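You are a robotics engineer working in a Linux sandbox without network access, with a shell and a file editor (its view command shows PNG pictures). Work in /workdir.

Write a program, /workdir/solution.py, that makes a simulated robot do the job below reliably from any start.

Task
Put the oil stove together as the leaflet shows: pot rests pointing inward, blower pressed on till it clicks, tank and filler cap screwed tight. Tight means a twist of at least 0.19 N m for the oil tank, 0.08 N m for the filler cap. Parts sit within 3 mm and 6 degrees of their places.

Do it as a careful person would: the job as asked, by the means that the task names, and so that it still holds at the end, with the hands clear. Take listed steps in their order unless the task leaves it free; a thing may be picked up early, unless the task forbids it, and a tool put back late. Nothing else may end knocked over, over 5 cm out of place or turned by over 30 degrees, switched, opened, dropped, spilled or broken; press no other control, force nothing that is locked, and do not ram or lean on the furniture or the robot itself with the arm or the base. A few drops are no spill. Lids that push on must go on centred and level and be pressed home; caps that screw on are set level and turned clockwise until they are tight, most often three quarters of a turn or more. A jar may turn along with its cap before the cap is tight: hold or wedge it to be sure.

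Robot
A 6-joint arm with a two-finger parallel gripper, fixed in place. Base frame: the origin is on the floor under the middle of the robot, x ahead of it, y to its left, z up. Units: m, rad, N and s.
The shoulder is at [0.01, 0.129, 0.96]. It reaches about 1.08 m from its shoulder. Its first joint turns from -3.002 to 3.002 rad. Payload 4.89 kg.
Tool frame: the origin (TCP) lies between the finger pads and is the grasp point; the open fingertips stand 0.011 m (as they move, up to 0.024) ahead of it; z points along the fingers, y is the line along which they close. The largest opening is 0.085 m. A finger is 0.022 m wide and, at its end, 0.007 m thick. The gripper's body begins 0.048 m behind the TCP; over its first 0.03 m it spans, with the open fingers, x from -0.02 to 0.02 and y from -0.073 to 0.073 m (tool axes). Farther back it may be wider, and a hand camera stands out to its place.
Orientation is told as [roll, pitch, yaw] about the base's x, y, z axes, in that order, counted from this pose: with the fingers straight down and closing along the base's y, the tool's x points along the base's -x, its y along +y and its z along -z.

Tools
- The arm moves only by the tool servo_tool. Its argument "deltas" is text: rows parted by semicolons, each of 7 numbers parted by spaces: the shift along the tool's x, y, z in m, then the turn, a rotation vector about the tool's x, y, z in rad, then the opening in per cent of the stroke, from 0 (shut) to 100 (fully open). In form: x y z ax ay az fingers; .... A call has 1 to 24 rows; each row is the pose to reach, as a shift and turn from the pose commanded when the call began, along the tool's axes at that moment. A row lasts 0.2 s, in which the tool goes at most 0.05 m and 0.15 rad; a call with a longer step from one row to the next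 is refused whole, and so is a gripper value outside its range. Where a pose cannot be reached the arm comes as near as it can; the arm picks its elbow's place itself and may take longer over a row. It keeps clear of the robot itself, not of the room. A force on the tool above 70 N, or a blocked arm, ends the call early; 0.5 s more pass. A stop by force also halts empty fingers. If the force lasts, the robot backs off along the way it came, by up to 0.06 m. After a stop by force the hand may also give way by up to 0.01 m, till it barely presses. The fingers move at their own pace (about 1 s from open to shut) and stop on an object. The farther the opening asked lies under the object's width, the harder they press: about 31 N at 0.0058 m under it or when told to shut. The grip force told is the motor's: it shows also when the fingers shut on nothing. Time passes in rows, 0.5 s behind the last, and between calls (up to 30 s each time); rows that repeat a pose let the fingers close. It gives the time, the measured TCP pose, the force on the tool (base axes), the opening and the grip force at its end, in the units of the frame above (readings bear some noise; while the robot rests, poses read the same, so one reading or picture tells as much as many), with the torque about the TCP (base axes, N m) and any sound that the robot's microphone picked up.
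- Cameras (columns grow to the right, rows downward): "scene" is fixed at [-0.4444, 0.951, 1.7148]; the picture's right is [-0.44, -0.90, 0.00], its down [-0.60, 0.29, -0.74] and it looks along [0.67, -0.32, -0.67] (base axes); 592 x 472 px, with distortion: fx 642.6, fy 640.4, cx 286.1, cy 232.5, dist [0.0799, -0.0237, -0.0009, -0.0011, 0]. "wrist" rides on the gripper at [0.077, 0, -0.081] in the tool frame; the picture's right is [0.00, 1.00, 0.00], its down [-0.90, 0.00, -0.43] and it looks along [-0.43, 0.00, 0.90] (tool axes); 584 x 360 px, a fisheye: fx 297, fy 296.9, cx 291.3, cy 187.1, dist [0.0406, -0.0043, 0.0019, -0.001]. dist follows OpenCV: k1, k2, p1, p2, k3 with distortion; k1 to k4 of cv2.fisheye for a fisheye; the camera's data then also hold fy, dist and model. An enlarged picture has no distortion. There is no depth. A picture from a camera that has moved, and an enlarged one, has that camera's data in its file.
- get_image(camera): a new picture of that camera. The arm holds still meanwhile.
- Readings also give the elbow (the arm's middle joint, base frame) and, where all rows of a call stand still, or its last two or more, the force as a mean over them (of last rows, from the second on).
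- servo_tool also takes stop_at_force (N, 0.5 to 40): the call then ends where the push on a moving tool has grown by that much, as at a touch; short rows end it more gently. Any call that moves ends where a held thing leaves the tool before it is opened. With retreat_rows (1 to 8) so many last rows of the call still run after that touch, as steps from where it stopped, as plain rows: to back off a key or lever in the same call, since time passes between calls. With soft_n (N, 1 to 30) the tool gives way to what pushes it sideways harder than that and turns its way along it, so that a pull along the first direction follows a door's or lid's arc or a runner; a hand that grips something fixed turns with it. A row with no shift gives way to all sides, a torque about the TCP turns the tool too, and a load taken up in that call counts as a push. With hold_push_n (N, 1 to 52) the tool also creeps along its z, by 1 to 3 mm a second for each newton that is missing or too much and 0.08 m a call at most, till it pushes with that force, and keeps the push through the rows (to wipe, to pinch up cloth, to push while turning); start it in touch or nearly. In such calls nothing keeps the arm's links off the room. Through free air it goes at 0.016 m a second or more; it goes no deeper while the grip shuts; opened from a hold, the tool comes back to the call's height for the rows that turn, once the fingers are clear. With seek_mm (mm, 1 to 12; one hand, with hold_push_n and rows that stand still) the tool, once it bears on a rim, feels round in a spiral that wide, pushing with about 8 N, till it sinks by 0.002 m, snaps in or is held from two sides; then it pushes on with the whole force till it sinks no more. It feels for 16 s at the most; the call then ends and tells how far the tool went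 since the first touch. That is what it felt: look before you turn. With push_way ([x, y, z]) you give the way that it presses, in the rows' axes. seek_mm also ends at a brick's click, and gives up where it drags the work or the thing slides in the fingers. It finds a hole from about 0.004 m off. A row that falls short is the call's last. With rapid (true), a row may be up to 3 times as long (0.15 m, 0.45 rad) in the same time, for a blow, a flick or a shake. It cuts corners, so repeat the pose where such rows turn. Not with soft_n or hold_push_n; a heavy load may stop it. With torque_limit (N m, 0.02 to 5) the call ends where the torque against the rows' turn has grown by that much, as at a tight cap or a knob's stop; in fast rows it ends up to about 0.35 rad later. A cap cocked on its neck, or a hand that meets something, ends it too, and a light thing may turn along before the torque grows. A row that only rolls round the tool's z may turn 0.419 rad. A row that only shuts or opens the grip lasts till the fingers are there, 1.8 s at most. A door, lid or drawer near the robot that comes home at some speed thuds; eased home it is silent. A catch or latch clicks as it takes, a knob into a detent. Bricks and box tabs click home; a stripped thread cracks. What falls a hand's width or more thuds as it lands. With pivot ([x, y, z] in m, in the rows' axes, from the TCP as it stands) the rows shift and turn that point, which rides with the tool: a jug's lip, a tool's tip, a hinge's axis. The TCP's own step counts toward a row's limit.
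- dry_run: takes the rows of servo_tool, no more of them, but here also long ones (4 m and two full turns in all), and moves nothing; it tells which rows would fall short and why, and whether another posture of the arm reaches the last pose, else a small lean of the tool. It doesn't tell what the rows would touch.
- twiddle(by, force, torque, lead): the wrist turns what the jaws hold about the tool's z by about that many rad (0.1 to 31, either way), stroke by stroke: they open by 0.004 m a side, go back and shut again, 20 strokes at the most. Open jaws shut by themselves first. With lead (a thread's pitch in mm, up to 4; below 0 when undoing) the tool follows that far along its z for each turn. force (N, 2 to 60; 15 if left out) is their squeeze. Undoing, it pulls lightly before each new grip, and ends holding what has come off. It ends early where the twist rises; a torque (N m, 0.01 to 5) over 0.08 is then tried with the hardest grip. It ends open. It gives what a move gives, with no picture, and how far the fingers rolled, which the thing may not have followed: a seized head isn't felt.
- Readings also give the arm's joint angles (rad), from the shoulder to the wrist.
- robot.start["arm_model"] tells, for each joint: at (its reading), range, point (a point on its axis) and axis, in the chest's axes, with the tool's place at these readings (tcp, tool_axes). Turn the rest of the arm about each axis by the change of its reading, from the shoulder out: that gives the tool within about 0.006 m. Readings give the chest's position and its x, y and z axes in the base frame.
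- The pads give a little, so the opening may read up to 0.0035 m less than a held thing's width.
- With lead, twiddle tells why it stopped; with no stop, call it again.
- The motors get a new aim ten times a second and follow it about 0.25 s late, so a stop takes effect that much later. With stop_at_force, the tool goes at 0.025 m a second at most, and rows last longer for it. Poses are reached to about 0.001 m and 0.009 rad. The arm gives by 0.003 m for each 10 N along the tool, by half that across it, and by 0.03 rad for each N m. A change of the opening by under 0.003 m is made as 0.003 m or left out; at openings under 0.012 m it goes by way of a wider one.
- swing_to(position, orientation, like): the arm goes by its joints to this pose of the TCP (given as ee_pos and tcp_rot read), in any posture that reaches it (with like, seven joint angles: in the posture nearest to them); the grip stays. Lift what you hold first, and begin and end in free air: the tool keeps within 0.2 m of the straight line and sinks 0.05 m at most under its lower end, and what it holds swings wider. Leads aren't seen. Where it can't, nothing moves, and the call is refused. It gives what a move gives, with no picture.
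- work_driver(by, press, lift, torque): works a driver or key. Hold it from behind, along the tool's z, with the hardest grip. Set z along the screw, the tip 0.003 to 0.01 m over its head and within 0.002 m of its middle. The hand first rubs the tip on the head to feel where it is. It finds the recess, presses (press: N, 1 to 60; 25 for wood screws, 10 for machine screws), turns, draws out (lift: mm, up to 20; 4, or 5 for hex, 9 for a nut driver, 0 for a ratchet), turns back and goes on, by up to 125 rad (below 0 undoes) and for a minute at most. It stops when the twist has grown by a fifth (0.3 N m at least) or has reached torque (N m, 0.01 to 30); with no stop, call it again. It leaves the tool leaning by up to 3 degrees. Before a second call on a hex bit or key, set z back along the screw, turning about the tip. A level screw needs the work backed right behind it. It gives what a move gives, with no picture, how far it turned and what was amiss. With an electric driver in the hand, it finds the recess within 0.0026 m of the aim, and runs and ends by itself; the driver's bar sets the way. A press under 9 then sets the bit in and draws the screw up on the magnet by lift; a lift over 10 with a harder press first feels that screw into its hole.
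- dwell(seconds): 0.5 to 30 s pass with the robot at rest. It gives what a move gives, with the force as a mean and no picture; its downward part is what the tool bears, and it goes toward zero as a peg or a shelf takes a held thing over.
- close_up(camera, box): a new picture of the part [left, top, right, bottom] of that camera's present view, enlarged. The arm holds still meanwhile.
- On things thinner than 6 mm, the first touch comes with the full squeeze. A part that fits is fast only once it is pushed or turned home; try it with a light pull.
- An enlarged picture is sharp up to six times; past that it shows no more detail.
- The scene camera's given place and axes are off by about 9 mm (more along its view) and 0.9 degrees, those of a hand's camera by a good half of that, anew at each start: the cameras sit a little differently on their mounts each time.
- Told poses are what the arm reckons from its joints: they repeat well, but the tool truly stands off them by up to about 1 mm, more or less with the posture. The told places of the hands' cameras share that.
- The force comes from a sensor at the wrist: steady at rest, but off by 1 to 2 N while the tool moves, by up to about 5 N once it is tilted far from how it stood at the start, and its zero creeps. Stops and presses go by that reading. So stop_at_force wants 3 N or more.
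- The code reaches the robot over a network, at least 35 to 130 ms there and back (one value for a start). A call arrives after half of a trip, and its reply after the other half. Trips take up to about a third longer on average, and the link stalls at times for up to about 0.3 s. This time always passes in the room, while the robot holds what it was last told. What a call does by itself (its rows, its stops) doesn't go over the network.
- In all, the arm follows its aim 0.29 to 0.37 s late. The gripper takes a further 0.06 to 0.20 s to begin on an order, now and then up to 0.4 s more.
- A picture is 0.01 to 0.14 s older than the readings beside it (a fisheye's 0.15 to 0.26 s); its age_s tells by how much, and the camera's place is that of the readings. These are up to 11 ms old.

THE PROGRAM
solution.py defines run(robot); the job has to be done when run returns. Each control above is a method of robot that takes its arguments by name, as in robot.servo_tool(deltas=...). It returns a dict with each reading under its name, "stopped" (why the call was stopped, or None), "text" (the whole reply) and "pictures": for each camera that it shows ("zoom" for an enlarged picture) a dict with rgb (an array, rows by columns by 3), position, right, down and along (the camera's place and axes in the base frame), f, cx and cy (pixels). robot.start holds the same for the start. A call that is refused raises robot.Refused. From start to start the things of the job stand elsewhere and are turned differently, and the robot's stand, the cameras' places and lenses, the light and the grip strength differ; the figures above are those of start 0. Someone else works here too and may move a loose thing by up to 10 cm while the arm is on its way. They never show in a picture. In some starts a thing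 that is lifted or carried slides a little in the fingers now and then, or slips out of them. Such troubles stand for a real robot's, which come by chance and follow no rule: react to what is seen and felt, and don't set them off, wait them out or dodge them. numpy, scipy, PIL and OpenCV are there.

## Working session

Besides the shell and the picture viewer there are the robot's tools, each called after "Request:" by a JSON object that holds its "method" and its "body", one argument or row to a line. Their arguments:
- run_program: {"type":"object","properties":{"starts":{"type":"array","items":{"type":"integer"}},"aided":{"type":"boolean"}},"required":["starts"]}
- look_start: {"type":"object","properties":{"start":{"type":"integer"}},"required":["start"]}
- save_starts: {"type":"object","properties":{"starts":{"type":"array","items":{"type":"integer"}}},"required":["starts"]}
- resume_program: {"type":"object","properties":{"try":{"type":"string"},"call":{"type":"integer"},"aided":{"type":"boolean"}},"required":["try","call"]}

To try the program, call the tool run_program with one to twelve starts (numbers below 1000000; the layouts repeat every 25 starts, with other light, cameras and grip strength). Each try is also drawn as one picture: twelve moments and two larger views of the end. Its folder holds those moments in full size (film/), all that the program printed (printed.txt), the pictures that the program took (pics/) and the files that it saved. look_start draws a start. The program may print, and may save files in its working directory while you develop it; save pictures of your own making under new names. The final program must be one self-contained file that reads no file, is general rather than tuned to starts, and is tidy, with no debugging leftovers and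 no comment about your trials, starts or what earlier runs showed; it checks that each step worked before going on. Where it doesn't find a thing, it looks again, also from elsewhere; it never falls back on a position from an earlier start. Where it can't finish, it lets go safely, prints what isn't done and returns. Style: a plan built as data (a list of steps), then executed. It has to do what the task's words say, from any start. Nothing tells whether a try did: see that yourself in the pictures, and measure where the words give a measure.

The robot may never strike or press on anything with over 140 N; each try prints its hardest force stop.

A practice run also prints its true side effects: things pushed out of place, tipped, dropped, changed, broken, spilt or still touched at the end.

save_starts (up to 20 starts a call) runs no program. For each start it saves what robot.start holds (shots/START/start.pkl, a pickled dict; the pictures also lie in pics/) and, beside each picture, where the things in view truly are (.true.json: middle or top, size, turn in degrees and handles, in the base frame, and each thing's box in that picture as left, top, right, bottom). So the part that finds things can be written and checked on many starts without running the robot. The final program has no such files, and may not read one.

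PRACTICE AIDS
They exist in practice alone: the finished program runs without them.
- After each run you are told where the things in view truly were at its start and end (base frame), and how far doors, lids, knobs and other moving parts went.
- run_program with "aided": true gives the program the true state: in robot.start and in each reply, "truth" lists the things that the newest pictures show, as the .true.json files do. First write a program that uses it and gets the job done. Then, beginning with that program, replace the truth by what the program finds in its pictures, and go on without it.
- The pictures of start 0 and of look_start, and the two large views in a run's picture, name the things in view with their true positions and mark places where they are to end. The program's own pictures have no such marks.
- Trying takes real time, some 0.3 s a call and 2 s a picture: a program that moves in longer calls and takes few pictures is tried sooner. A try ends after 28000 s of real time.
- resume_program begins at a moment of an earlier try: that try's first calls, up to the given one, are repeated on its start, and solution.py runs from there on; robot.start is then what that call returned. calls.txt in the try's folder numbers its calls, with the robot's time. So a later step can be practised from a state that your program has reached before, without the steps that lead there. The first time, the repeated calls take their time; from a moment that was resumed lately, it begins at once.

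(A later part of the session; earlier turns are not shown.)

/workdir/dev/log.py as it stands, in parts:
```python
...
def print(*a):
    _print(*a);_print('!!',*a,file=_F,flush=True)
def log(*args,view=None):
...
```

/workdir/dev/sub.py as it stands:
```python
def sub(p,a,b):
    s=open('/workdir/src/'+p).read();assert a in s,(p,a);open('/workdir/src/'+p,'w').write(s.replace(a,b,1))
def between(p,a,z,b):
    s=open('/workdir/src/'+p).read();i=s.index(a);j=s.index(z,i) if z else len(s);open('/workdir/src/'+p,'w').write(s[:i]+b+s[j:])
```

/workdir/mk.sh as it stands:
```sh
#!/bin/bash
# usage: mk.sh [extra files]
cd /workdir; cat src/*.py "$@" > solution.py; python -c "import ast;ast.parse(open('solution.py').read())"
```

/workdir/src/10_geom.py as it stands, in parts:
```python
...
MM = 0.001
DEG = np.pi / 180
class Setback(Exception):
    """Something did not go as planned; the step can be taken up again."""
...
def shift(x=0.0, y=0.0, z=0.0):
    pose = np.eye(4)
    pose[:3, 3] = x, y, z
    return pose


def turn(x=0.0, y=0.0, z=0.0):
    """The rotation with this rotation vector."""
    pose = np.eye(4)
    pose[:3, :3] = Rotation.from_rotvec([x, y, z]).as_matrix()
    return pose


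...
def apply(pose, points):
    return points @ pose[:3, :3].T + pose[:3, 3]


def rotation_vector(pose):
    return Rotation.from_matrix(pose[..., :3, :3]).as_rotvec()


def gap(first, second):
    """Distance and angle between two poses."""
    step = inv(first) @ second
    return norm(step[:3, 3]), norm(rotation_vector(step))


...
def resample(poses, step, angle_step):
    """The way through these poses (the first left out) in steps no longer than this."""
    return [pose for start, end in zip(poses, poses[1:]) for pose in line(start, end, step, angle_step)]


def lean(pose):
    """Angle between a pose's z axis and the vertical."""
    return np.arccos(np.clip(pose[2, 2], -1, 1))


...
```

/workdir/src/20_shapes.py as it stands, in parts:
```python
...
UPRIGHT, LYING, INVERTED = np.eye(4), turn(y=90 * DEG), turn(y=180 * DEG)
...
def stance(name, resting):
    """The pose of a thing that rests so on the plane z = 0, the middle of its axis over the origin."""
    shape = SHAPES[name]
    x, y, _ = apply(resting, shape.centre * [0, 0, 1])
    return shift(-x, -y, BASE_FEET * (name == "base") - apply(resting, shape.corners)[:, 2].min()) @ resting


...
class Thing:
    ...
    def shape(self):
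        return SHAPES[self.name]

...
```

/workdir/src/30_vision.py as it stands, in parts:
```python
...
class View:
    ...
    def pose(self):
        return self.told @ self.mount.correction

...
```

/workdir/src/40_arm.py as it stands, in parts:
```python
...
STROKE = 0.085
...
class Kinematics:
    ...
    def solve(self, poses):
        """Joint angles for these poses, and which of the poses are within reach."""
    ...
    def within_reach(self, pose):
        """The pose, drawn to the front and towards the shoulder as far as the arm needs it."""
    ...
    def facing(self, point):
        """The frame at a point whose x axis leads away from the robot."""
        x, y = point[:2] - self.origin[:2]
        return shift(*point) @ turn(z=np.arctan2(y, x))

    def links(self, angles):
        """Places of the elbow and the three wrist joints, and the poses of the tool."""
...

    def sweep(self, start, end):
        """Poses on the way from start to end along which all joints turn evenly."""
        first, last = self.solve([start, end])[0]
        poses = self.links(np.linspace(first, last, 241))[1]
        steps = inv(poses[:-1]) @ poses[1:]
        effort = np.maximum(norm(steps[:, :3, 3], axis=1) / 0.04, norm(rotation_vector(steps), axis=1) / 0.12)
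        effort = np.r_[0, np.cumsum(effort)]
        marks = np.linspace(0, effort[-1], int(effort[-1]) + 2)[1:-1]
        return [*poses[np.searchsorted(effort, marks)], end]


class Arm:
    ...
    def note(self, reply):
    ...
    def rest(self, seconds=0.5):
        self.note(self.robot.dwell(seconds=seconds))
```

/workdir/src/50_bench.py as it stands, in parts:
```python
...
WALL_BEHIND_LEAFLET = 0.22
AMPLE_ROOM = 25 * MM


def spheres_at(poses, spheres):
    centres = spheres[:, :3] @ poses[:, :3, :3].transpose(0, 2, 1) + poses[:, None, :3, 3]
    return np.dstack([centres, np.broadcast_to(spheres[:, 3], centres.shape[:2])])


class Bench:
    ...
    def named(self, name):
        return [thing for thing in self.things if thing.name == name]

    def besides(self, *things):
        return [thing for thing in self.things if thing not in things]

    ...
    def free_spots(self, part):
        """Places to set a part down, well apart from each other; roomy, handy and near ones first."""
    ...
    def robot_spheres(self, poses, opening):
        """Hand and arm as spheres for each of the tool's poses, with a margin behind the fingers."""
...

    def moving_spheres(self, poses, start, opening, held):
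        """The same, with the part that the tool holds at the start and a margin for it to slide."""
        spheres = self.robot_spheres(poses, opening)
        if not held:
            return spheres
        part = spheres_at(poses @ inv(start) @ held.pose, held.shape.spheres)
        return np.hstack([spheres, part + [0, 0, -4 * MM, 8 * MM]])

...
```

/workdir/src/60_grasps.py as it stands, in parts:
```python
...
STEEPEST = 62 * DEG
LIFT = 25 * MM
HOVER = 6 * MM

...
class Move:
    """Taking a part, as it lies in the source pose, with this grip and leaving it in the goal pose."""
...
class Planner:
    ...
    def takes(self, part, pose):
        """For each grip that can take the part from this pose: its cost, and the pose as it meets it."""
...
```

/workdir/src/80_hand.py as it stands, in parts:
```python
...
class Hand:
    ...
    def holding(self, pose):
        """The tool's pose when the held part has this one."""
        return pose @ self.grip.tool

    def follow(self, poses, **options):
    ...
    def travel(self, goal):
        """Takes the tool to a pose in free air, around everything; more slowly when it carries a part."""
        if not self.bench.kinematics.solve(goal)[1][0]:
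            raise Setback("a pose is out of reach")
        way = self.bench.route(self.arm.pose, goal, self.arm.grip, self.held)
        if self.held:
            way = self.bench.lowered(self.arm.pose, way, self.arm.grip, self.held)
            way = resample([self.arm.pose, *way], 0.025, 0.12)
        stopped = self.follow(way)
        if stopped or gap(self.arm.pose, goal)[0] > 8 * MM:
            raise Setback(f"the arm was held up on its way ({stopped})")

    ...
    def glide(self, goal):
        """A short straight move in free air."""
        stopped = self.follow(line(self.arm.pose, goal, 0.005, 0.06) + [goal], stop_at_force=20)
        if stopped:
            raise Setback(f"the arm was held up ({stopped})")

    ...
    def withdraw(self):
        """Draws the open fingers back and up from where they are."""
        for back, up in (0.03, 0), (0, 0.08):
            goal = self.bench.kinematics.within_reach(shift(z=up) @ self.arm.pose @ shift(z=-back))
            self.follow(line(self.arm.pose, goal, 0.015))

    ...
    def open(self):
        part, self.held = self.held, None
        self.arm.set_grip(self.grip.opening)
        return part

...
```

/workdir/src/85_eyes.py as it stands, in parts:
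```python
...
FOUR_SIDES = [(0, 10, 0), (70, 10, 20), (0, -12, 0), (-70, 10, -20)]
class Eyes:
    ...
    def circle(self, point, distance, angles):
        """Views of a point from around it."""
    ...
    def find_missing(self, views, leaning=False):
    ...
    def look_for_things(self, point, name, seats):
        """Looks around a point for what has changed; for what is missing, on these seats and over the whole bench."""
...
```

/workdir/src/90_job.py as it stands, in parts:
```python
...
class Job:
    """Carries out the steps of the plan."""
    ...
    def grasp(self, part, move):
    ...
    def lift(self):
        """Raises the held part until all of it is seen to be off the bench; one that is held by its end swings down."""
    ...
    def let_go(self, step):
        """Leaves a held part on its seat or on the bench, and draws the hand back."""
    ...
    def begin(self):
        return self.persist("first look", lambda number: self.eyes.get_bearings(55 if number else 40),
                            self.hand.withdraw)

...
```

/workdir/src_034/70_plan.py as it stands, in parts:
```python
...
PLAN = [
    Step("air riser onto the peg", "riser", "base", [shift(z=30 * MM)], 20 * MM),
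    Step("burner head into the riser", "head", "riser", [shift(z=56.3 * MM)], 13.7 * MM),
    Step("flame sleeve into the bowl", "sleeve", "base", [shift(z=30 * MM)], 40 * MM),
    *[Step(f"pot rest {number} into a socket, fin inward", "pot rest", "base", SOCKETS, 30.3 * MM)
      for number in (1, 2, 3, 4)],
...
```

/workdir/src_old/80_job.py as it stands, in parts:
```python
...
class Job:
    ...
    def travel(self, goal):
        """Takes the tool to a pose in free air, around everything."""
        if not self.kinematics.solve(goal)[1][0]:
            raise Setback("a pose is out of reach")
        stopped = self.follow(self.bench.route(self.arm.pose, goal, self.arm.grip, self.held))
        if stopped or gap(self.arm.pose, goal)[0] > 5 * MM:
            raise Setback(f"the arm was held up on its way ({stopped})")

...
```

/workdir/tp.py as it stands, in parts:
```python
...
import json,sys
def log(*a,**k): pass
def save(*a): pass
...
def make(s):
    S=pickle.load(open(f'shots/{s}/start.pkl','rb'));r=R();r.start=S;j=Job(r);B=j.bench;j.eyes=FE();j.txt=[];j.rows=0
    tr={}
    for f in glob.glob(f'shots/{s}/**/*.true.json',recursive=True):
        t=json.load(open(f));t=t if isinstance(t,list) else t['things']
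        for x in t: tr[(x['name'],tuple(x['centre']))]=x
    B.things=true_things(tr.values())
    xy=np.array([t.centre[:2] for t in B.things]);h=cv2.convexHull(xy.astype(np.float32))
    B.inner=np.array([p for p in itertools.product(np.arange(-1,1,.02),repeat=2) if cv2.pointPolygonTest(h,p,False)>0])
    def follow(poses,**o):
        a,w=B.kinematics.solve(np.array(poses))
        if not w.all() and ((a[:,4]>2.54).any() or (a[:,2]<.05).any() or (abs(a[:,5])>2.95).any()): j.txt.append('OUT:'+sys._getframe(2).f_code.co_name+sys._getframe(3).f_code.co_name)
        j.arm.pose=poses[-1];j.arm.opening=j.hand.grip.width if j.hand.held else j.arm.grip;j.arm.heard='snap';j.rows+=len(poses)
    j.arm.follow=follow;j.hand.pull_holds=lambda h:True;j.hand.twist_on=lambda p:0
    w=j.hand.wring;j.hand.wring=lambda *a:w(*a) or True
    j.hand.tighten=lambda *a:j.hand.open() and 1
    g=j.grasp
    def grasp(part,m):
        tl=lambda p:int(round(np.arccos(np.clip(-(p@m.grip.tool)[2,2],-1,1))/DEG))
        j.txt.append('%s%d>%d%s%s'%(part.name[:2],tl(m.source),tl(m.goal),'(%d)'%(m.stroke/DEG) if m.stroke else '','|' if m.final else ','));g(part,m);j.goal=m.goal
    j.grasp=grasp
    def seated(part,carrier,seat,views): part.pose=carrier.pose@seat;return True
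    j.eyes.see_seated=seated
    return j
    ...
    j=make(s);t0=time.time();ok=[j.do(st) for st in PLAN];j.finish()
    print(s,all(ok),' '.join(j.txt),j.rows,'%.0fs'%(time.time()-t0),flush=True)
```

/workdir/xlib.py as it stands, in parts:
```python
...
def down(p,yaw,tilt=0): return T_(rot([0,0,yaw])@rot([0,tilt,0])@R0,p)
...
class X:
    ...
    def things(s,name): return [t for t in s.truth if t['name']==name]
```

```bash
cd /workdir; cat > dev/x_drop.py <<'EOF'

def run(robot):
    job=Job(robot);JOB[0]=job;B=job.bench;H=job.hand;K=B.kinematics
    job.begin()
    seed=int(abs(B.named('base')[0].pose[0,3])*1e6);rng=np.random.default_rng(seed)
    def truth(name):
        r=robot.get_image(camera='scene')
        return next((t for t in r.get('truth',[]) if name in t['name']),None)
    for name in ('tank','blower'):
      n=0
      for trial in range(22):
        if n>=9: break
        try:
            if not B.named(name):
                job.eyes.look_for_things(job.arm.pose[:3,3],name,[])
                if not B.named(name): break
            part=B.named(name)[0];takes=job.planner.takes(part,part.pose)
            if not takes: break
            grip=min(takes,key=lambda g:takes[g][0]+3*abs(-g.tool[2,2]-0.7));src=takes[grip][1]
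            job.grasp(part,Move(0,grip,src,src,False));job.lift();grip=H.grip
            spot=B.free_spots(part)[0][:3,3]
            mode='BBBCD'[n%5];th={'B':rng.uniform(15,75),'C':0,'D':90}[mode]*DEG
            def posed(th,h,s,sp):
                p=K.facing(spot)@turn(y=s*th)@turn(z=sp)@shift(*-part.shape.centre)
                return shift(z=B.z+h-apply(p,part.shape.corners)[:,2].min())@p
            best=None
            for s,sp in itertools.product((1,-1),(0,np.pi)):
                t=H.holding(np.array([posed(min(th+.25,np.pi/2),.008,s,sp),posed(th,.008,s,sp),posed(max(th-.3,0),.008,s,sp)]))
                if K.solve(t)[1].all() and t[:,2,2].max()<-.4: best=(s,sp)
            if not best: job.let_go(PLAN[0]);n+=1;continue
            if mode=='B':
                way=[H.holding(posed(a,.008,*best)) for a in np.clip(th+.24-.12*np.arange(6),0,np.pi/2)];h=.008
                H.travel(shift(z=.02)@way[0]);H.glide(way[0])
            else:
                h=rng.choice([.025,.08]) if mode=='C' else .025;a=rng.uniform(0,6.28)
                way=[shift(np.cos(a)*d,np.sin(a)*d)@H.holding(posed(th,h,*best)) for d in np.arange(-.05,.08,.025)]
                H.travel(way[0])
            o=job.arm.pose;st=inv(o)@np.array(way[1:]);pc=[100*job.arm.grip/STROKE]*2+[100]*3
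            c0=apply(way[3]@inv(grip.tool),part.shape.centre)
            job.arm.note(robot.servo_tool(deltas='; '.join(' '.join('%.5f'%v for v in r) for r in np.c_[st[:,:3,3],rotation_vector(st),pc[:len(st)]])))
            H.held=None;job.arm.grip=STROKE;B.things.remove(part);job.arm.rest(5.0);H.withdraw();H.withdraw()
            t=truth(name);n+=1
            print('DROP',name,mode,'%.0f deg'%(th/DEG),'h %.0f'%(h/MM),t and '%.0f mm tilt %.0f z %.0f'%(norm((np.array(t['centre'])-c0)[:2])/MM,t['tilt'],t['centre'][2]/MM))
            if t:
                B.things.append(Thing(name,shift(*t['centre'][:2],B.z)@turn(z=t['yaw']*DEG)@stance(name,LYING if t['tilt']>45 else UPRIGHT)))
                p=B.things[-1];v=job.eyes.circle(p.centre,.2,FOUR_SIDES[:2]);B.things.remove(p);job.eyes.find_missing(v)
        except job.troubles as e:
            log('trouble',e)
            with contextlib.suppress(*job.troubles): job.let_go(PLAN[0])
EOF
./mk.sh dev/log.py dev/x_drop.py
```

```text
(no output)
```

Request:
{"method": "run_program", "body": {
  "starts": [3,9,14,20],
  "aided": true
}}

```text
start 3: the program ran to its end; ended at 946 s after 473 calls; force stops 0; side effects: none; picture: runs/038_start3/film.png
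truly, at the start (base frame, m): stove base middle [0.599, 0.469, 0.791], turned -44.0 degrees; air riser middle [0.398, 0.591, 0.775], turned 0.0 degrees; brass burner head middle [0.324, 0.717, 0.753], turned 23.0 degrees; flame sleeve middle [0.42, 0.855, 0.794], turned 147.0 degrees; pot rest middle [0.738, 0.256, 0.795], turned 133.0 degrees; pot rest middle [0.852, 0.134, 0.795], turned 158.0 degrees; pot rest middle [0.637, 0.206, 0.795], turned -52.0 degrees; pot rest middle [0.956, 0.276, 0.795], turned -138.0 degrees; battery blower middle [0.332, 0.499, 0.767], turned 124.0 degrees; oil tank middle [0.225, 0.677, 0.768], turned -141.0 degrees; filler cap middle [0.864, 0.4, 0.747], turned -146.0 degrees
truly, at the end (base frame, m): stove base middle [0.599, 0.469, 0.791], turned -44.0 degrees; air riser middle [0.398, 0.591, 0.775], turned 0.0 degrees; brass burner head middle [0.324, 0.717, 0.753], turned 23.0 degrees; flame sleeve middle [0.42, 0.855, 0.794], turned 147.0 degrees; pot rest middle [0.738, 0.256, 0.795], turned 133.0 degrees; pot rest middle [0.852, 0.134, 0.795], turned 158.0 degrees; pot rest middle [0.637, 0.206, 0.795], turned -52.0 degrees; pot rest middle [0.956, 0.276, 0.795], turned -138.0 degrees; battery blower middle [0.369, 0.495, 0.767], turned 61.0 degrees; oil tank middle [0.126, 0.773, 0.787], turned -176.0 degrees; filler cap middle [0.864, 0.4, 0.747], turned -146.0 degrees
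DROP tank B 61 deg h 8 2 mm tilt 90 z 768
DROP tank B 56 deg h 8 13 mm tilt 90 z 768
DROP tank B 60 deg h 8 64 mm tilt 90 z 768
DROP tank C 0 deg h 25 32 mm tilt 0 z 787
DROP tank B 36 deg h 8 19 mm tilt 90 z 768
DROP tank B 26 deg h 8 22 mm tilt 90 z 768
DROP tank B 70 deg h 8 16 mm tilt 90 z 768
DROP tank C 0 deg h 25 24 mm tilt 0 z 787
DROP blower B 17 deg h 8 16 mm tilt 0 z 782
DROP blower B 45 deg h 8 32 mm tilt 90 z 767
DROP blower B 39 deg h 8 50 mm tilt 90 z 767
DROP blower D 90 deg h 25 59 mm tilt 90 z 767
DROP blower B 49 deg h 8 38 mm tilt 90 z 767
DROP blower B 62 deg h 8 21 mm tilt 90 z 767
DROP blower B 70 deg h 8 15 mm tilt 90 z 767
DROP blower C 0 deg h 80 37 mm tilt 90 z 767

start 9: the program ran to its end; ended at 939 s after 477 calls; force stops 0; side effects: none; picture: runs/038_start9/film.png
truly, at the start (base frame, m): stove base middle [0.595, 0.397, 0.791], turned -45.0 degrees; air riser middle [0.396, 0.61, 0.775], turned -5.0 degrees; brass burner head middle [0.503, 0.252, 0.753], turned 67.0 degrees; flame sleeve middle [0.498, 0.674, 0.794], turned -50.0 degrees; pot rest middle [0.77, -0.014, 0.795], turned 114.0 degrees; pot rest middle [0.895, 0.109, 0.795], turned 126.0 degrees; pot rest middle [0.603, 0.154, 0.795], turned -25.0 degrees; pot rest middle [0.775, 0.455, 0.795], turned -174.0 degrees; battery blower middle [0.338, 0.695, 0.767], turned 137.0 degrees; oil tank middle [0.171, 0.654, 0.768], turned -67.0 degrees; filler cap middle [0.735, 0.207, 0.747], turned 84.0 degrees; pot rest block middle [0.818, 0.168, 0.758], turned 45.0 degrees
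truly, at the end (base frame, m): stove base middle [0.595, 0.397, 0.791], turned -45.0 degrees; air riser middle [0.396, 0.61, 0.775], turned -5.0 degrees; brass burner head middle [0.503, 0.252, 0.753], turned 67.0 degrees; flame sleeve middle [0.498, 0.674, 0.794], turned -50.0 degrees; pot rest middle [0.77, -0.014, 0.795], turned 114.0 degrees; pot rest middle [0.895, 0.109, 0.795], turned 126.0 degrees; pot rest middle [0.603, 0.154, 0.795], turned -25.0 degrees; pot rest middle [0.775, 0.455, 0.795], turned -174.0 degrees; battery blower middle [0.277, 0.718, 0.782], turned -157.0 degrees; oil tank middle [0.249, 0.529, 0.787], turned -27.0 degrees; filler cap middle [0.735, 0.207, 0.747], turned 84.0 degrees
DROP tank B 23 deg h 8 29 mm tilt 0 z 787
DROP tank B 40 deg h 8 20 mm tilt 90 z 768
DROP tank B 32 deg h 8 31 mm tilt 0 z 787
DROP tank C 0 deg h 80 47 mm tilt 90 z 768
DROP tank D 90 deg h 25 107 mm tilt 90 z 768
DROP tank B 63 deg h 8 24 mm tilt 90 z 768
DROP tank B 55 deg h 8 27 mm tilt 90 z 768
DROP tank B 62 deg h 8 13 mm tilt 90 z 768
DROP tank C 0 deg h 25 20 mm tilt 0 z 787
DROP blower B 17 deg h 8 18 mm tilt 0 z 782
DROP blower B 46 deg h 8 40 mm tilt 90 z 767
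DROP blower B 64 deg h 8 31 mm tilt 90 z 767
DROP blower D 90 deg h 25 58 mm tilt 90 z 767
DROP blower B 73 deg h 8 16 mm tilt 90 z 767
DROP blower B 30 deg h 8 17 mm tilt 0 z 782
DROP blower C 0 deg h 25 28 mm tilt 0 z 782

start 14: the program ran to its end; ended at 871 s after 460 calls; force stops 0; side effects: none; picture: runs/038_start14/film.png
truly, at the start (base frame, m): stove base middle [0.424, 0.581, 0.791], turned 44.0 degrees; air riser middle [0.409, 0.859, 0.775], turned -3.0 degrees; brass burner head middle [0.181, 0.643, 0.753], turned -53.0 degrees; flame sleeve middle [0.185, 0.846, 0.794], turned -126.0 degrees; pot rest middle [0.585, 0.369, 0.795], turned 156.0 degrees; pot rest middle [0.565, 0.269, 0.795], turned 109.0 degrees; pot rest middle [0.544, 0.464, 0.795], turned 77.0 degrees; pot rest middle [0.692, 0.141, 0.795], turned -140.0 degrees; battery blower middle [0.156, 0.568, 0.767], turned -50.0 degrees; oil tank middle [0.301, 0.723, 0.768], turned 147.0 degrees; filler cap middle [0.64, 0.399, 0.747], turned 43.0 degrees; pot rest block middle [0.712, 0.274, 0.758], turned 45.0 degrees
truly, at the end (base frame, m): stove base middle [0.424, 0.581, 0.791], turned 44.0 degrees; air riser middle [0.409, 0.859, 0.775], turned -3.0 degrees; brass burner head middle [0.181, 0.643, 0.753], turned -53.0 degrees; flame sleeve middle [0.212, 0.876, 0.794], turned -113.0 degrees; pot rest middle [0.585, 0.369, 0.795], turned 156.0 degrees; pot rest middle [0.565, 0.269, 0.795], turned 109.0 degrees; pot rest middle [0.544, 0.464, 0.795], turned 77.0 degrees; pot rest middle [0.692, 0.141, 0.795], turned -140.0 degrees; battery blower middle [0.119, 0.776, 0.767], turned 175.0 degrees; oil tank middle [0.266, 0.73, 0.767],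 turned 163.0 degrees; filler cap middle [0.64, 0.399, 0.747], turned 43.0 degrees
DROP tank B 26 deg h 8 16 mm tilt 0 z 787
DROP tank B 20 deg h 8 16 mm tilt 0 z 787
DROP tank B 38 deg h 8 28 mm tilt 90 z 768
DROP tank D 90 deg h 25 25 mm tilt 90 z 767
DROP tank B 29 deg h 8 29 mm tilt 0 z 787
DROP tank B 32 deg h 8 21 mm tilt 90 z 768
DROP tank B 74 deg h 8 4 mm tilt 90 z 768
DROP blower B 27 deg h 8 50 mm tilt 90 z 767
DROP blower B 62 deg h 8 29 mm tilt 90 z 767
DROP blower B 53 deg h 8 33 mm tilt 90 z 767
DROP blower D 90 deg h 25 85 mm tilt 90 z 767
DROP blower B 67 deg h 8 31 mm tilt 90 z 767
DROP blower B 40 deg h 8 60 mm tilt 90 z 767

start 20: the program crashed; ended at 313 s after 140 calls; force stops 0; side effects: stove tank on the floor; picture: runs/038_start20/film.png
truly, at the start (base frame, m): stove base middle [0.474, 0.448, 0.791], turned 30.0 degrees; air riser middle [0.011, 0.74, 0.775], turned 137.0 degrees; brass burner head middle [0.193, 0.692, 0.753], turned 16.0 degrees; flame sleeve middle [0.308, 0.837, 0.794], turned 77.0 degrees; pot rest middle [0.791, 0.425, 0.795], turned 85.0 degrees; pot rest middle [0.695, 0.378, 0.795], turned 45.0 degrees; pot rest middle [0.676, 0.157, 0.795], turned -24.0 degrees; pot rest middle [0.811, 0.211, 0.795], turned -16.0 degrees; battery blower middle [0.287, 0.64, 0.767], turned 88.0 degrees; oil tank middle [0.173, 0.541, 0.768], turned -142.0 degrees; filler cap middle [0.543, 0.23, 0.747], turned -67.0 degrees
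truly, at the end (base frame, m): stove base middle [0.474, 0.448, 0.791], turned 30.0 degrees; air riser middle [0.011, 0.74, 0.775], turned 137.0 degrees; brass burner head middle [0.193, 0.692, 0.753], turned 16.0 degrees; flame sleeve middle [0.308, 0.837, 0.794], turned 77.0 degrees; pot rest middle [0.791, 0.425, 0.795], turned 85.0 degrees; pot rest middle [0.695, 0.378, 0.795], turned 45.0 degrees; pot rest middle [0.676, 0.157, 0.795], turned -24.0 degrees; pot rest middle [0.811, 0.211, 0.795], turned -16.0 degrees; battery blower middle [0.287, 0.64, 0.767], turned 88.0 degrees; oil tank middle [0.145, 0.291, 0.028], turned -63.0 degrees; filler cap middle [0.543, 0.23, 0.747], turned -67.0 degrees
DROP tank B 73 deg h 8 1 mm tilt 90 z 768
DROP tank B 26 deg h 8 24 mm tilt 0 z 787
DROP tank B 43 deg h 8 43 mm tilt 90 z 768
DROP tank C 0 deg h 80 294 mm tilt 90 z 28
Traceback (most recent call last):
  File "solution.py", line 1988, in run
    p=B.things[-1];v=job.eyes.circle(p.centre,.2,FOUR_SIDES[:2]);B.things.remove(p);job.eyes.find_missing(v)
                                                                                    ~~~~~~~~~~~~~~~~~~~~~^^^
  File "solution.py", line 1474, in find_missing
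    carving = Carving(views, self.hue, bench.z)
  File "solution.py", line 549, in __init__
    self.low, self.bench_z = stations.min(axis=0) - 0.4, bench_z
                             ~~~~~~~~~~~~^^^^^^^^
ValueError: zero-size array to reduction operation minimum which has no identity
```

```bash
cd /workdir; rm -rf src_038; cp -r src src_038; cat > /tmp/p6.py <<'EOF'
from sub import *
sub('10_geom.py','''def lean(pose):''','''def tipped(poses, ups):
    """The poses, each tipped in its place until this direction of its own points straight up."""
    poses = np.array(poses)
    now = np.einsum("nij,nj->ni", poses[:, :3, :3], ups)
    axes = np.cross(now, [0, 0, 1])
    sines = norm(axes, axis=1, keepdims=True) + 1e-12
    poses[:, :3, :3] = Rotation.from_rotvec(axes / sines * np.arctan2(sines, now[:, 2:])).as_matrix() @ poses[:, :3, :3]
    return poses


def lean(pose):''')
between('40_arm.py','    def sweep(','        steps = inv(poses[:-1])','''    def can_follow(self, poses):
        """Whether the arm can go through these poses, which lie close together, without a jump."""
        angles, within = self.solve(poses)
        return within[1:-1].all() and abs(np.diff(angles, axis=0)).max() < 0.5

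    def between(self, start, end, level):
        """Poses from start to end: all joints turn evenly, or, if level, as far as it keeps the tool's lean even."""
        poses = self.links(np.linspace(*self.solve([start, end])[0], 241))[1]
        return tipped(poses, np.linspace(start[2, :3], end[2, :3], 241)) if level else poses

    def sweep(self, start, end, level):
        """Rows from start (left out) to end; level ones if they are asked for and within reach."""
        poses = self.between(start, end, level and self.can_follow(self.between(start, end, True)))
''')
between('50_bench.py','    def moving_spheres(',None,'''
class Pathfinder:
    """Finds ways that keep the robot, and a part that it holds with this grip, clear of everything."""

    def __init__(self, bench, opening, held, grip):
        self.bench, self.kinematics = bench, bench.kinematics
        self.opening, self.held, self.grip = opening, held, grip

    def spheres(self, poses):
        """The robot and the part, with a margin for it to slide, as spheres for each of the tool's poses."""
        spheres = self.bench.robot_spheres(poses, self.opening)
        if not self.held:
            return spheres
        part = spheres_at(poses @ inv(self.grip.tool), self.held.shape.spheres)
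        return np.hstack([spheres, part + [0, 0, -4 * MM, 8 * MM]])

    def room(self, spheres):
        return self.bench.room(spheres, self.bench.besides(self.held))

    def route(self, start, end):
        """The lowest way between two poses of the tool that goes up, across and down."""
        kinematics, options = self.kinematics, []
        for top in max(start[2, 3], end[2, 3]) + np.array([0, 0.03, 0.06, 0.1, 0.14, 0.19, 0.25]):
            corners = [kinematics.within_reach(shift(z=top - pose[2, 3]) @ pose) for pose in (start, end)]
            way = [start]
            for corner in (*corners, end):
                if max(gap(way[-1], corner)) > 1 * MM or corner is end:
                    way += kinematics.sweep(way[-1], corner, level=bool(self.held))
            spheres = self.spheres(np.array(resample(way, 0.015, 0.06)))
            room = self.room(spheres)
            off_ends = [norm(spheres[..., :3] - spheres[i, :, :3], axis=2).min(axis=1) for i in (0, -1)]
            wanted = np.minimum(room[0] + 0.15 * off_ends[0], room[-1] + 0.15 * off_ends[1])
            spare = np.min(room - np.minimum(wanted - 2 * MM, 20 * MM))
            if spare >= 0:
                return way[1:]
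            if room.min() > min(3 * MM, room[0] - 0.5 * MM):
                options.append((spare, way[1:]))
        if not options:
            raise Setback("there is no clear way for the arm")
        return max(options, key=lambda option: option[0])[1]

    def low_route(self, start, end):
        """That way, let down wherever there is room to spare, so that a part has no height to fall from."""
        poses = np.array([start, *resample([start, *self.route(start, end)], 0.02, 0.1)])
        low, sinking = poses.copy(), np.arange(1, len(poses) - 1)
        while len(sinking):
            trial = shift(z=-8 * MM) @ low[sinking]
            free = (self.room(self.spheres(trial)) >= AMPLE_ROOM) & self.kinematics.solve(trial)[1]
            sinking = sinking[free]
            low[sinking] = trial[free]
        smooth = uniform_filter(maximum_filter(low[:, 2, 3], 3), 3)
        low[1:-1, 2, 3] = np.minimum(smooth, poses[:, 2, 3])[1:-1]
        return [pose for before, pose in zip(low, low[1:-1]) if max(gap(before, pose)) > 2 * MM] + [end]

    def tippings(self, start, end):
        """Ways to tip the part in one place from its lean at the start to that at the end; least detour first."""
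        shape, tipping = self.held.shape, []
        for tool in tipped([start] * 17, np.linspace(start[2, :3], end[2, :3], 17)):
            pose = tool @ inv(self.grip.tool)
            x, y, _ = apply(pose, shape.centre)
            tipping.append(shift(-x, -y, LIFT - apply(pose, shape.corners)[:, 2].min()) @ tool)
        ends = [apply(tool @ inv(self.grip.tool), shape.centre)[:2] for tool in (start, end)]
        spots = [shift(*place, self.bench.z) for place in ends] + self.bench.free_spots(self.held)[:6]
        ways = [spot @ turn(z=degrees * DEG) @ tipping for spot in spots for degrees in range(-180, 180, 15)]
        for way in sorted(ways, key=lambda way: np.add(gap(start, way[0]), gap(way[-1], end)) @ [1, 0.1]):
            whole = [self.kinematics.between(start, way[0], True), way, self.kinematics.between(way[-1], end, True)]
            if self.kinematics.can_follow(np.vstack(whole)) and self.room(self.spheres(way)).min() > 8 * MM:
                yield way

    def carrying_route(self, start, end):
        """A slow way on which the part keeps its lean, and is tipped, if it must be, at rest just over the bench."""
        if start[2, :3] @ end[2, :3] < np.cos(25 * DEG):
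            for tipping in itertools.islice(self.tippings(start, end), 3):
                with contextlib.suppress(Setback):
                    way = [*self.low_route(start, tipping[0]), *tipping[1:], *self.low_route(tipping[-1], end)]
                    log("tipping", tipping[0], len(way))
                    return resample([start, *way], 0.025, 0.12)
            log("no tipping")
        return resample([start, *self.low_route(start, end)], 0.025, 0.12)
''')
between('80_hand.py','        way = self.bench.route(','        if stopped or gap(','''        finder = Pathfinder(self.bench, self.arm.grip, self.held, self.grip)
        stopped = self.follow((finder.carrying_route if self.held else finder.route)(self.arm.pose, goal))
''')
sub('80_hand.py','around everything; more slowly when it carries a part.','around everything.')
sub('50_bench.py','AMPLE_ROOM = 25 * MM\n','AMPLE_ROOM = 25 * MM\nLIFT = 25 * MM\n')
sub('60_grasps.py','LIFT = 25 * MM\n','')
EOF
PYTHONPATH=dev python /tmp/p6.py; ./mk.sh dev/log.py
python - <<'EOF'
s=open('/workdir/tp.py').read()
s=s.replace("def log(*a,**k): pass","J=[None]\ndef log(*a,**k):\n    if a[0]=='no tipping': J[0].txt.append('NOTIP')\n    if a[0]=='tipping': J[0].txt.append('T%d'%a[2])")
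s=s.replace("j.txt=[];j.rows=0","j.txt=[];j.rows=0;J[0]=j;j.bad=0;j.carry=0")
s=s.replace("        j.arm.pose=poses[-1];","""        if j.hand.held and len(poses)>3 and sys._getframe(2).f_code.co_name=='travel':
            P=np.array([j.arm.pose,*poses])@inv(j.hand.grip.tool);tl=np.arccos(np.clip(P[1:,2,2],-1,1))/DEG;c=P@np.r_[j.hand.held.shape.centre,1];v=norm(np.diff(c[:,:2],axis=0),axis=1)
            j.carry+=len(poses);j.bad+=int(((tl>12)&(tl<78)&(v>.006)).sum())
        j.arm.pose=poses[-1];""")
s=s.replace("j.rows,'%.0fs'","j.rows,j.carry,j.bad,'%.0fs'")
open('/workdir/tp.py','w').write(s)
EOF
(for r in "0 1 2 3 4 5 6 7 8 9 10 11" "12 13 14 15 16 17 18 19 20 21 22 23 24"; do OMP_NUM_THREADS=1 python tp.py $r > "/tmp/tp_${r%% *}.txt" 2>&1 & done; wait); cat /tmp/tp_0.txt /tmp/tp_12.txt | sed 's/[a-z][a-z]0>0| //g'
```

```text
0 True sl30>30| bl40>50, T36 ta33>60, T41 ta0>0(315)| ca0>0(315)| 1576 418 0 41s
1 True po40>40, sl30>30| po10>10| bl0>0, bl52>40| T59 ta50>40, T64 ta0>0(315)| ca0>0(315)| 1804 554 0 43s
2 True po30>30| bl60>30| T55 ta10>18, ta52>40, T64 ta0>0(315)| ca10>10(165)| 1608 498 0 37s
3 True po10>10| bl50>40| T49 ta60>30(270)| T59 ca0>0(315)| 1399 380 0 26s
4 True ri10>10| po10>10| bl42>50| T48 ta60>30(285)| T91 ca0>0(315)| 1435 443 0 22s
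5 True po20>20| bl33>60| T43 ta61>30(285)| T124 ca0>0(315)| 1436 442 0 24s
6 True he10>10| po10>10| bl33>60| T62 ta61>30(119)| T59 ca0>0(315)| 1412 438 0 33s
7 True ri10>10| sl10>10| bl33>60| T43 ta41>60, T31 ta0>0(315)| ca0>0(315)| 1561 444 0 29s
8 True bl30>60, T43 bl10>10| ta61>30(285)| T59 ca10>10(315)| 1485 413 0 22s
9 True bl60>30| T57 ta60>30(300)| T114 ca10>10(315)| 1441 423 0 27s
10 True bl33>60| T58 ta60>30(300)| T103 ca0>0(315)| 1517 496 0 28s
11 True po50>50| bl50>40| T58 ta50>40, T69 ta0>0(315)| ca0>0(315)| 1551 476 0 29s
12 True ta41>33, bl41>60| T36 ta60>30(285)| T57 ca0>0(315)| 1506 422 0 40s
13 True sl30>30| bl15>0, bl52>40| T59 ta40>50, T46 ta0>0(315)| ca0>0(315)| 1577 445 0 41s
14 True ri10>10| bl60>30| T49 ta50>40, T55 ta0>0(315)| ca0>0(315)| 1526 433 0 32s
15 True ri20>20| sl10>10| po40>40, bl50>40| T70 ta30>60, T47 ta0>0(315)| ca0>0(315)| 1627 459 0 28s
16 True po40>40, bl60>30| T38 ta61>30(119)| T74 ca0>0(315)| 1463 435 0 30s
17 True ri10>10| po60>30| T64 bl50>40| T59 ta60>30(300)| T81 ca0>0(300)| 1484 476 0 22s
18 True bl33>60| T55 ta61>30(135)| T68 ca20>20(105)| 1298 425 0 29s
19 True po30>30| bl60>30| T59 ta33>60, T44 ta10>10(165)| ca10>10(150)| 1383 390 0 31s
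20 True bl40>50| T47 ta60>30(239)| T54 ca0>0(315)| 1423 408 0 21s
21 True he20>20| po20>20| bl33>60| T37 ta40>50, T40 ta0>0(315)| ca0>0(315)| 1454 404 0 32s
22 True ri10>10| sl30>30| po10>10| bl52>40| T59 ta40>50, T50 ta0>0(315)| ca0>0(315)| 1552 473 0 26s
23 True po30>30| bl40>50| T76 ta61>30(270)| T50 ca0>0(315)| 1462 450 0 23s
24 True bl61>30| T42 ta60>30(195)| T43 ca0>0(315)| 1315 347 0 24s
```

```bash
cd /workdir; cat > /tmp/p7.py <<'EOF'
from sub import *
sub('50_bench.py','''        for way in sorted(ways, key=lambda way: np.add(gap(start, way[0]), gap(way[-1], end)) @ [1, 0.1]):
''','''        for way in sorted(ways, key=lambda way: self.effort(start, way[0]) + self.effort(way[-1], end)):
''')
sub('50_bench.py','''    def route(self''','''    def effort(self, start, end):
        first, last = self.kinematics.solve([start, end])[0]
        return gap(start, end)[0] + 0.15 * norm(last - first)

    def route(self''')
EOF
PYTHONPATH=dev python /tmp/p7.py; ./mk.sh dev/log.py; (for r in "4 5 9" "10 17 23"; do OMP_NUM_THREADS=1 python tp.py $r > "/tmp/tp_${r%% *}.txt" 2>&1 & done; wait); cat /tmp/tp_4.txt /tmp/tp_10.txt | sed 's/[a-z][a-z]0>0| //g'
```

```text
4 True ri10>10| po10>10| bl42>50| T49 ta60>30(285)| T91 ca0>0(315)| 1436 444 0 23s
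5 True po20>20| bl33>60| T43 ta61>30(285)| T83 ca0>0(315)| 1395 401 0 23s
9 True bl60>30| T61 ta60>30(300)| T93 ca10>10(315)| 1424 407 0 28s
10 True bl33>60| T58 ta60>30(300)| T103 ca0>0(315)| 1517 496 0 28s
17 True ri10>10| po60>30| T59 bl50>40| T74 ta60>30(300)| T85 ca0>0(300)| 1494 486 0 23s
23 True po30>30| bl40>50| T76 ta61>30(270)| T50 ca0>0(315)| 1462 450 0 23s
```

Request:
{"method": "run_program", "body": {
  "starts": [94,95,96,97,98,99,100,101]
}}

```text
start 94: the program ran to its end; ended at 879 s after 435 calls; force stops 0; side effects: none; picture: runs/039_start94/film.png
truly, at the start (base frame, m): stove base middle [0.627, 0.452, 0.791], turned 45.0 degrees; air riser middle [0.351, 0.602, 0.775], turned 41.0 degrees; brass burner head middle [0.41, 0.477, 0.753], turned 107.0 degrees; flame sleeve middle [0.397, 0.726, 0.794], turned -19.0 degrees; pot rest middle [0.845, 0.375, 0.795], turned -88.0 degrees; pot rest middle [0.839, 0.071, 0.795], turned 160.0 degrees; pot rest middle [0.632, 0.215, 0.795], turned 176.0 degrees; pot rest middle [1.008, 0.298, 0.795], turned -12.0 degrees; battery blower middle [0.182, 0.609, 0.767], turned -21.0 degrees; oil tank middle [0.466, 0.556, 0.768], turned -40.0 degrees; filler cap middle [0.734, 0.286, 0.747], turned -92.0 degrees
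truly, at the end (base frame, m): stove base middle [0.627, 0.452, 0.791], turned 45.0 degrees; air riser middle [0.627, 0.452, 0.807], turned 27.0 degrees; brass burner head middle [0.627, 0.452, 0.842], turned 98.0 degrees; flame sleeve middle [0.627, 0.452, 0.826], turned -51.0 degrees; pot rest middle [0.583, 0.408, 0.852], turned -135.0 degrees; pot rest middle [0.583, 0.496, 0.852], turned 135.0 degrees; pot rest middle [0.672, 0.408, 0.852], turned -45.0 degrees; pot rest middle [0.671, 0.496, 0.852], turned 46.0 degrees; battery blower middle [0.511, 0.335, 0.813], turned -150.0 degrees; oil tank middle [0.744, 0.569, 0.882], turned -73.0 degrees; filler cap middle [0.744, 0.569, 0.926], turned -169.0 degrees
The stove is put together.

start 95: the program ran to its end; ended at 811 s after 394 calls; force stops 0; side effects: none; picture: runs/039_start95/film.png
truly, at the start (base frame, m): stove base middle [0.474, 0.448, 0.791], turned 30.0 degrees; air riser middle [0.011, 0.74, 0.775], turned 137.0 degrees; brass burner head middle [0.193, 0.692, 0.753], turned 16.0 degrees; flame sleeve middle [0.307, 0.838, 0.794], turned 77.0 degrees; pot rest middle [0.791, 0.425, 0.795], turned 85.0 degrees; pot rest middle [0.695, 0.379, 0.795], turned 45.0 degrees; pot rest middle [0.676, 0.158, 0.795], turned -24.0 degrees; pot rest middle [0.811, 0.211, 0.795], turned -16.0 degrees; battery blower middle [0.287, 0.64, 0.767], turned 88.0 degrees; oil tank middle [0.173, 0.541, 0.768], turned -142.0 degrees; filler cap middle [0.543, 0.23, 0.747], turned -67.0 degrees; pot rest block middle [0.677, 0.239, 0.758], turned 45.0 degrees
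truly, at the end (base frame, m): stove base middle [0.474, 0.449, 0.791], turned 30.0 degrees; air riser middle [0.474, 0.448, 0.807], turned 93.0 degrees; brass burner head middle [0.474, 0.448, 0.842], turned -15.0 degrees; flame sleeve middle [0.474, 0.449, 0.826], turned 54.0 degrees; pot rest middle [0.528, 0.48, 0.852], turned 30.0 degrees; pot rest middle [0.442, 0.502, 0.852], turned 120.0 degrees; pot rest middle [0.505, 0.395, 0.852], turned -59.0 degrees; pot rest middle [0.42, 0.417, 0.852], turned -150.0 degrees; battery blower middle [0.331, 0.365, 0.813], turned 176.0 degrees; oil tank middle [0.616, 0.532, 0.882], turned -29.0 degrees; filler cap middle [0.616, 0.532, 0.926], turned -63.0 degrees
The stove is put together.

start 96: the program ran to its end; ended at 1022 s after 516 calls; force stops 0; side effects: none; picture: runs/039_start96/film.png
truly, at the start (base frame, m): stove base middle [0.596, 0.548, 0.791], turned -43.0 degrees; air riser middle [0.303, 0.619, 0.775], turned 10.0 degrees; brass burner head middle [0.557, 0.83, 0.753], turned 57.0 degrees; flame sleeve middle [0.392, 0.78, 0.794], turned -126.0 degrees; pot rest middle [0.673, 0.224, 0.795], turned -24.0 degrees; pot rest middle [0.912, 0.251, 0.795], turned -142.0 degrees; pot rest middle [0.783, 0.139, 0.795], turned 57.0 degrees; pot rest middle [0.753, 0.638, 0.795], turned 16.0 degrees; battery blower middle [0.415, 0.443, 0.767], turned 43.0 degrees; oil tank middle [0.196, 0.766, 0.768], turned -101.0 degrees; filler cap middle [0.578, 0.337, 0.747], turned -64.0 degrees
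truly, at the end (base frame, m): stove base middle [0.596, 0.547, 0.791], turned -43.0 degrees; air riser middle [0.596, 0.548, 0.807], turned -11.0 degrees; brass burner head middle [0.596, 0.548, 0.842], turned 28.0 degrees; flame sleeve middle [0.596, 0.547, 0.826], turned -156.0 degrees; pot rest middle [0.642, 0.505, 0.852], turned -42.0 degrees; pot rest middle [0.554, 0.502, 0.852], turned -133.0 degrees; pot rest middle [0.639, 0.593, 0.852], turned 47.0 degrees; pot rest middle [0.551, 0.59, 0.852], turned 137.0 degrees; battery blower middle [0.475, 0.659, 0.813], turned -117.0 degrees; oil tank middle [0.717, 0.435, 0.882], turned 133.0 degrees; filler cap middle [0.717, 0.435, 0.926], turned -72.0 degrees
pot rest 4 into a socket, fin inward: the pot rest is not to be seen
pot rest 4 into a socket, fin inward: the pot rest is not as it was
The stove is put together.

start 97: the program ran to its end; ended at 830 s after 404 calls; force stops 0; side effects: none; picture: runs/039_start97/film.png
truly, at the start (base frame, m): stove base middle [0.525, 0.539, 0.791], turned -45.0 degrees; air riser middle [0.597, 0.758, 0.775], turned 153.0 degrees; brass burner head middle [0.204, 0.681, 0.753], turned 146.0 degrees; flame sleeve middle [0.5, 0.945, 0.794], turned -101.0 degrees; pot rest middle [0.73, 0.588, 0.795], turned 42.0 degrees; pot rest middle [0.804, 0.217, 0.795], turned 106.0 degrees; pot rest middle [0.495, 0.339, 0.795], turned -37.0 degrees; pot rest middle [0.785, 0.537, 0.795], turned -167.0 degrees; battery blower middle [0.348, 0.725, 0.767], turned -102.0 degrees; oil tank middle [0.202, 0.812, 0.768], turned -40.0 degrees; filler cap middle [0.661, 0.326, 0.747], turned -147.0 degrees; pot rest block middle [0.747, 0.309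, 0.758], turned 45.0 degrees
truly, at the end (base frame, m): stove base middle [0.524, 0.539, 0.791], turned -45.0 degrees; air riser middle [0.524, 0.539, 0.807], turned 144.0 degrees; brass burner head middle [0.524, 0.539, 0.842], turned 128.0 degrees; flame sleeve middle [0.525, 0.539, 0.826], turned -140.0 degrees; pot rest middle [0.568, 0.582, 0.852], turned 45.0 degrees; pot rest middle [0.569, 0.495, 0.852], turned -45.0 degrees; pot rest middle [0.481, 0.582, 0.852], turned 135.0 degrees; pot rest middle [0.481, 0.495, 0.852], turned -135.0 degrees; battery blower middle [0.408, 0.655, 0.813], turned -165.0 degrees; oil tank middle [0.641, 0.422, 0.882], turned 4.0 degrees; filler cap middle [0.641, 0.422, 0.926], turned -137.0 degrees
The stove is put together.

start 98: the program ran to its end; ended at 829 s after 411 calls; force stops 0; side effects: none; picture: runs/039_start98/film.png
truly, at the start (base frame, m): stove base middle [0.612, 0.433, 0.791], turned -39.0 degrees; air riser middle [0.359, 0.77, 0.775], turned 154.0 degrees; brass burner head middle [0.504, 0.72, 0.753], turned -11.0 degrees; flame sleeve middle [0.208, 0.732, 0.794], turned -69.0 degrees; pot rest middle [0.663, 0.121, 0.795], turned -103.0 degrees; pot rest middle [0.565, 0.178, 0.795], turned -28.0 degrees; pot rest middle [0.817, 0.054, 0.795], turned 106.0 degrees; pot rest middle [0.923, 0.353, 0.795], turned 98.0 degrees; battery blower middle [0.414, 0.621, 0.767], turned -152.0 degrees; oil tank middle [0.295, 0.463, 0.768], turned 143.0 degrees; filler cap middle [0.744, 0.027, 0.747], turned -104.0 degrees; pot rest block middle [0.768, 0.209, 0.758], turned 48.0 degrees
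truly, at the end (base frame, m): stove base middle [0.612, 0.433, 0.791], turned -39.0 degrees; air riser middle [0.612, 0.433, 0.807], turned 111.0 degrees; brass burner head middle [0.611, 0.433, 0.842], turned -33.0 degrees; flame sleeve middle [0.611, 0.433, 0.826], turned -108.0 degrees; pot rest middle [0.66, 0.394, 0.852], turned -39.0 degrees; pot rest middle [0.563, 0.472, 0.852], turned 141.0 degrees; pot rest middle [0.573, 0.384, 0.852], turned -129.0 degrees; pot rest middle [0.65, 0.481, 0.852], turned 51.0 degrees; battery blower middle [0.483, 0.536, 0.813], turned 160.0 degrees; oil tank middle [0.741, 0.33, 0.882], turned -36.0 degrees; filler cap middle [0.741, 0.33, 0.926], turned -110.0 degrees
blower pressed onto the spigot: the blower slipped out of the fingers
The stove is put together.

start 99: the program ran to its end; ended at 742 s after 345 calls; force stops 0; side effects: none; picture: runs/039_start99/film.png
truly, at the start (base frame, m): stove base middle [0.603, 0.398, 0.791], turned 51.0 degrees; air riser middle [0.587, 0.628, 0.775], turned -51.0 degrees; brass burner head middle [0.389, 0.469, 0.753], turned -98.0 degrees; flame sleeve middle [0.399, 0.813, 0.794], turned -119.0 degrees; pot rest middle [0.634, 0.128, 0.795], turned -58.0 degrees; pot rest middle [0.721, 0.28, 0.795], turned -142.0 degrees; pot rest middle [0.832, 0.049, 0.795], turned 9.0 degrees; pot rest middle [0.69, 0.176, 0.795], turned -146.0 degrees; battery blower middle [0.235, 0.571, 0.767], turned 91.0 degrees; oil tank middle [0.308, 0.638, 0.768], turned 134.0 degrees; filler cap middle [0.819, 0.305, 0.747], turned -143.0 degrees; pot rest block middle [0.818, 0.168, 0.758], turned 45.0 degrees
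truly, at the end (base frame, m): stove base middle [0.603, 0.398, 0.791], turned 51.0 degrees; air riser middle [0.603, 0.398, 0.807], turned -77.0 degrees; brass burner head middle [0.602, 0.398, 0.842], turned -119.0 degrees; flame sleeve middle [0.603, 0.398, 0.826], turned -145.0 degrees; pot rest middle [0.651, 0.358, 0.852], turned -40.0 degrees; pot rest middle [0.564, 0.35, 0.852], turned -129.0 degrees; pot rest middle [0.642, 0.447, 0.852], turned 51.0 degrees; pot rest middle [0.639, 0.278, 0.774], turned 74.0 degrees; battery blower middle [0.235, 0.571, 0.767], turned 91.0 degrees; oil tank middle [0.308, 0.638, 0.768], turned 134.0 degrees; filler cap middle [0.819, 0.305, 0.747], turned -143.0 degrees; pot rest block middle [0.818, 0.168, 0.758], turned 45.0 degrees; leaflet middle [0.834, 0.639, 0.873], turned -47.0 degrees
pot rest 3 into a socket, fin inward: the pot rest slipped out of the fingers
pot rest 4 into a socket, fin inward: the pot rest is not as it was
pot rest 4 into a socket, fin inward: the pot rest is not as it was
pot rest 4 into a socket, fin inward: the pot rest is not as it was
pot rest 4 into a socket, fin inward: the pot rest is not as it was
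pot rest 4 into a socket, fin inward: the pot rest is not as it was
pot rest 4 into a socket, fin inward: the pot rest is not as it was
pot rest 4 into a socket, fin inward: the pot rest is not as it was
pot rest 4 into a socket, fin inward: the pot rest is not as it was
Not done: pot rest 4 into a socket, fin inward; blower pressed onto the spigot; oil tank screwed onto the valve; filler cap screwed onto the tank

start 100: the program ran to its end; ended at 942 s after 470 calls; force stops 0; side effects: none; picture: runs/039_start100/film.png
truly, at the start (base frame, m): stove base middle [0.526, 0.53, 0.791], turned -45.0 degrees; air riser middle [0.301, 0.508, 0.775], turned -93.0 degrees; brass burner head middle [0.297, 0.662, 0.753], turned -58.0 degrees; flame sleeve middle [0.474, 0.929, 0.794], turned -157.0 degrees; pot rest middle [0.781, 0.203, 0.795], turned -69.0 degrees; pot rest middle [0.65, 0.653, 0.795], turned -173.0 degrees; pot rest middle [0.585, 0.249, 0.795], turned -86.0 degrees; pot rest middle [0.742, 0.415, 0.795], turned -113.0 degrees; battery blower middle [0.397, 0.806, 0.767], turned -130.0 degrees; oil tank middle [0.253, 0.882, 0.768], turned 147.0 degrees; filler cap middle [0.503, 0.331, 0.747], turned 176.0 degrees
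truly, at the end (base frame, m): stove base middle [0.526, 0.53, 0.791], turned -45.0 degrees; air riser middle [0.526, 0.53, 0.807], turned -92.0 degrees; brass burner head middle [0.526, 0.53, 0.842], turned -71.0 degrees; flame sleeve middle [0.526, 0.529, 0.826], turned -179.0 degrees; pot rest middle [0.57, 0.486, 0.852], turned -45.0 degrees; pot rest middle [0.482, 0.486, 0.852], turned -135.0 degrees; pot rest middle [0.482, 0.574, 0.852], turned 136.0 degrees; pot rest middle [0.569, 0.575, 0.852], turned 45.0 degrees; battery blower middle [0.408, 0.646, 0.813], turned 51.0 degrees; oil tank middle [0.643, 0.414, 0.882], turned -116.0 degrees; filler cap middle [0.643, 0.414, 0.926], turned 154.0 degrees
oil tank screwed onto the valve: the tank slipped out of the fingers
The stove is put together.

start 101: the program ran to its end; ended at 993 s after 477 calls; force stops 0; side effects: none; picture: runs/039_start101/film.png
truly, at the start (base frame, m): stove base middle [0.609, 0.552, 0.791], turned -48.0 degrees; air riser middle [0.415, 0.491, 0.775], turned -145.0 degrees; brass burner head middle [0.509, 0.788, 0.753], turned -41.0 degrees; flame sleeve middle [0.43, 0.974, 0.794], turned 11.0 degrees; pot rest middle [0.943, 0.544, 0.795], turned 122.0 degrees; pot rest middle [0.871, 0.435, 0.795], turned 133.0 degrees; pot rest middle [0.864, 0.327, 0.795], turned -29.0 degrees; pot rest middle [0.637, 0.275, 0.795], turned 15.0 degrees; battery blower middle [0.348, 0.779, 0.767], turned 87.0 degrees; oil tank middle [0.254, 0.672, 0.768], turned -98.0 degrees; filler cap middle [0.587, 0.324, 0.747], turned 113.0 degrees; pot rest block middle [0.773, 0.271, 0.758], turned 49.0 degrees
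truly, at the end (base frame, m): stove base middle [0.609, 0.551, 0.791], turned -48.0 degrees; air riser middle [0.609, 0.552, 0.807], turned -139.0 degrees; brass burner head middle [0.609, 0.552, 0.842], turned -45.0 degrees; flame sleeve middle [0.608, 0.552, 0.826], turned -34.0 degrees; pot rest middle [0.651, 0.506, 0.852], turned -47.0 degrees; pot rest middle [0.563, 0.51, 0.852], turned -137.0 degrees; pot rest middle [0.655, 0.594, 0.852], turned 43.0 degrees; pot rest middle [0.567, 0.597, 0.852], turned 132.0 degrees; battery blower middle [0.498, 0.673, 0.813], turned -179.0 degrees; oil tank middle [0.72, 0.43, 0.882], turned 34.0 degrees; filler cap middle [0.72, 0.43, 0.926], turned 95.0 degrees
oil tank screwed onto the valve: the tank slipped out of the fingers
The stove is put together.
```

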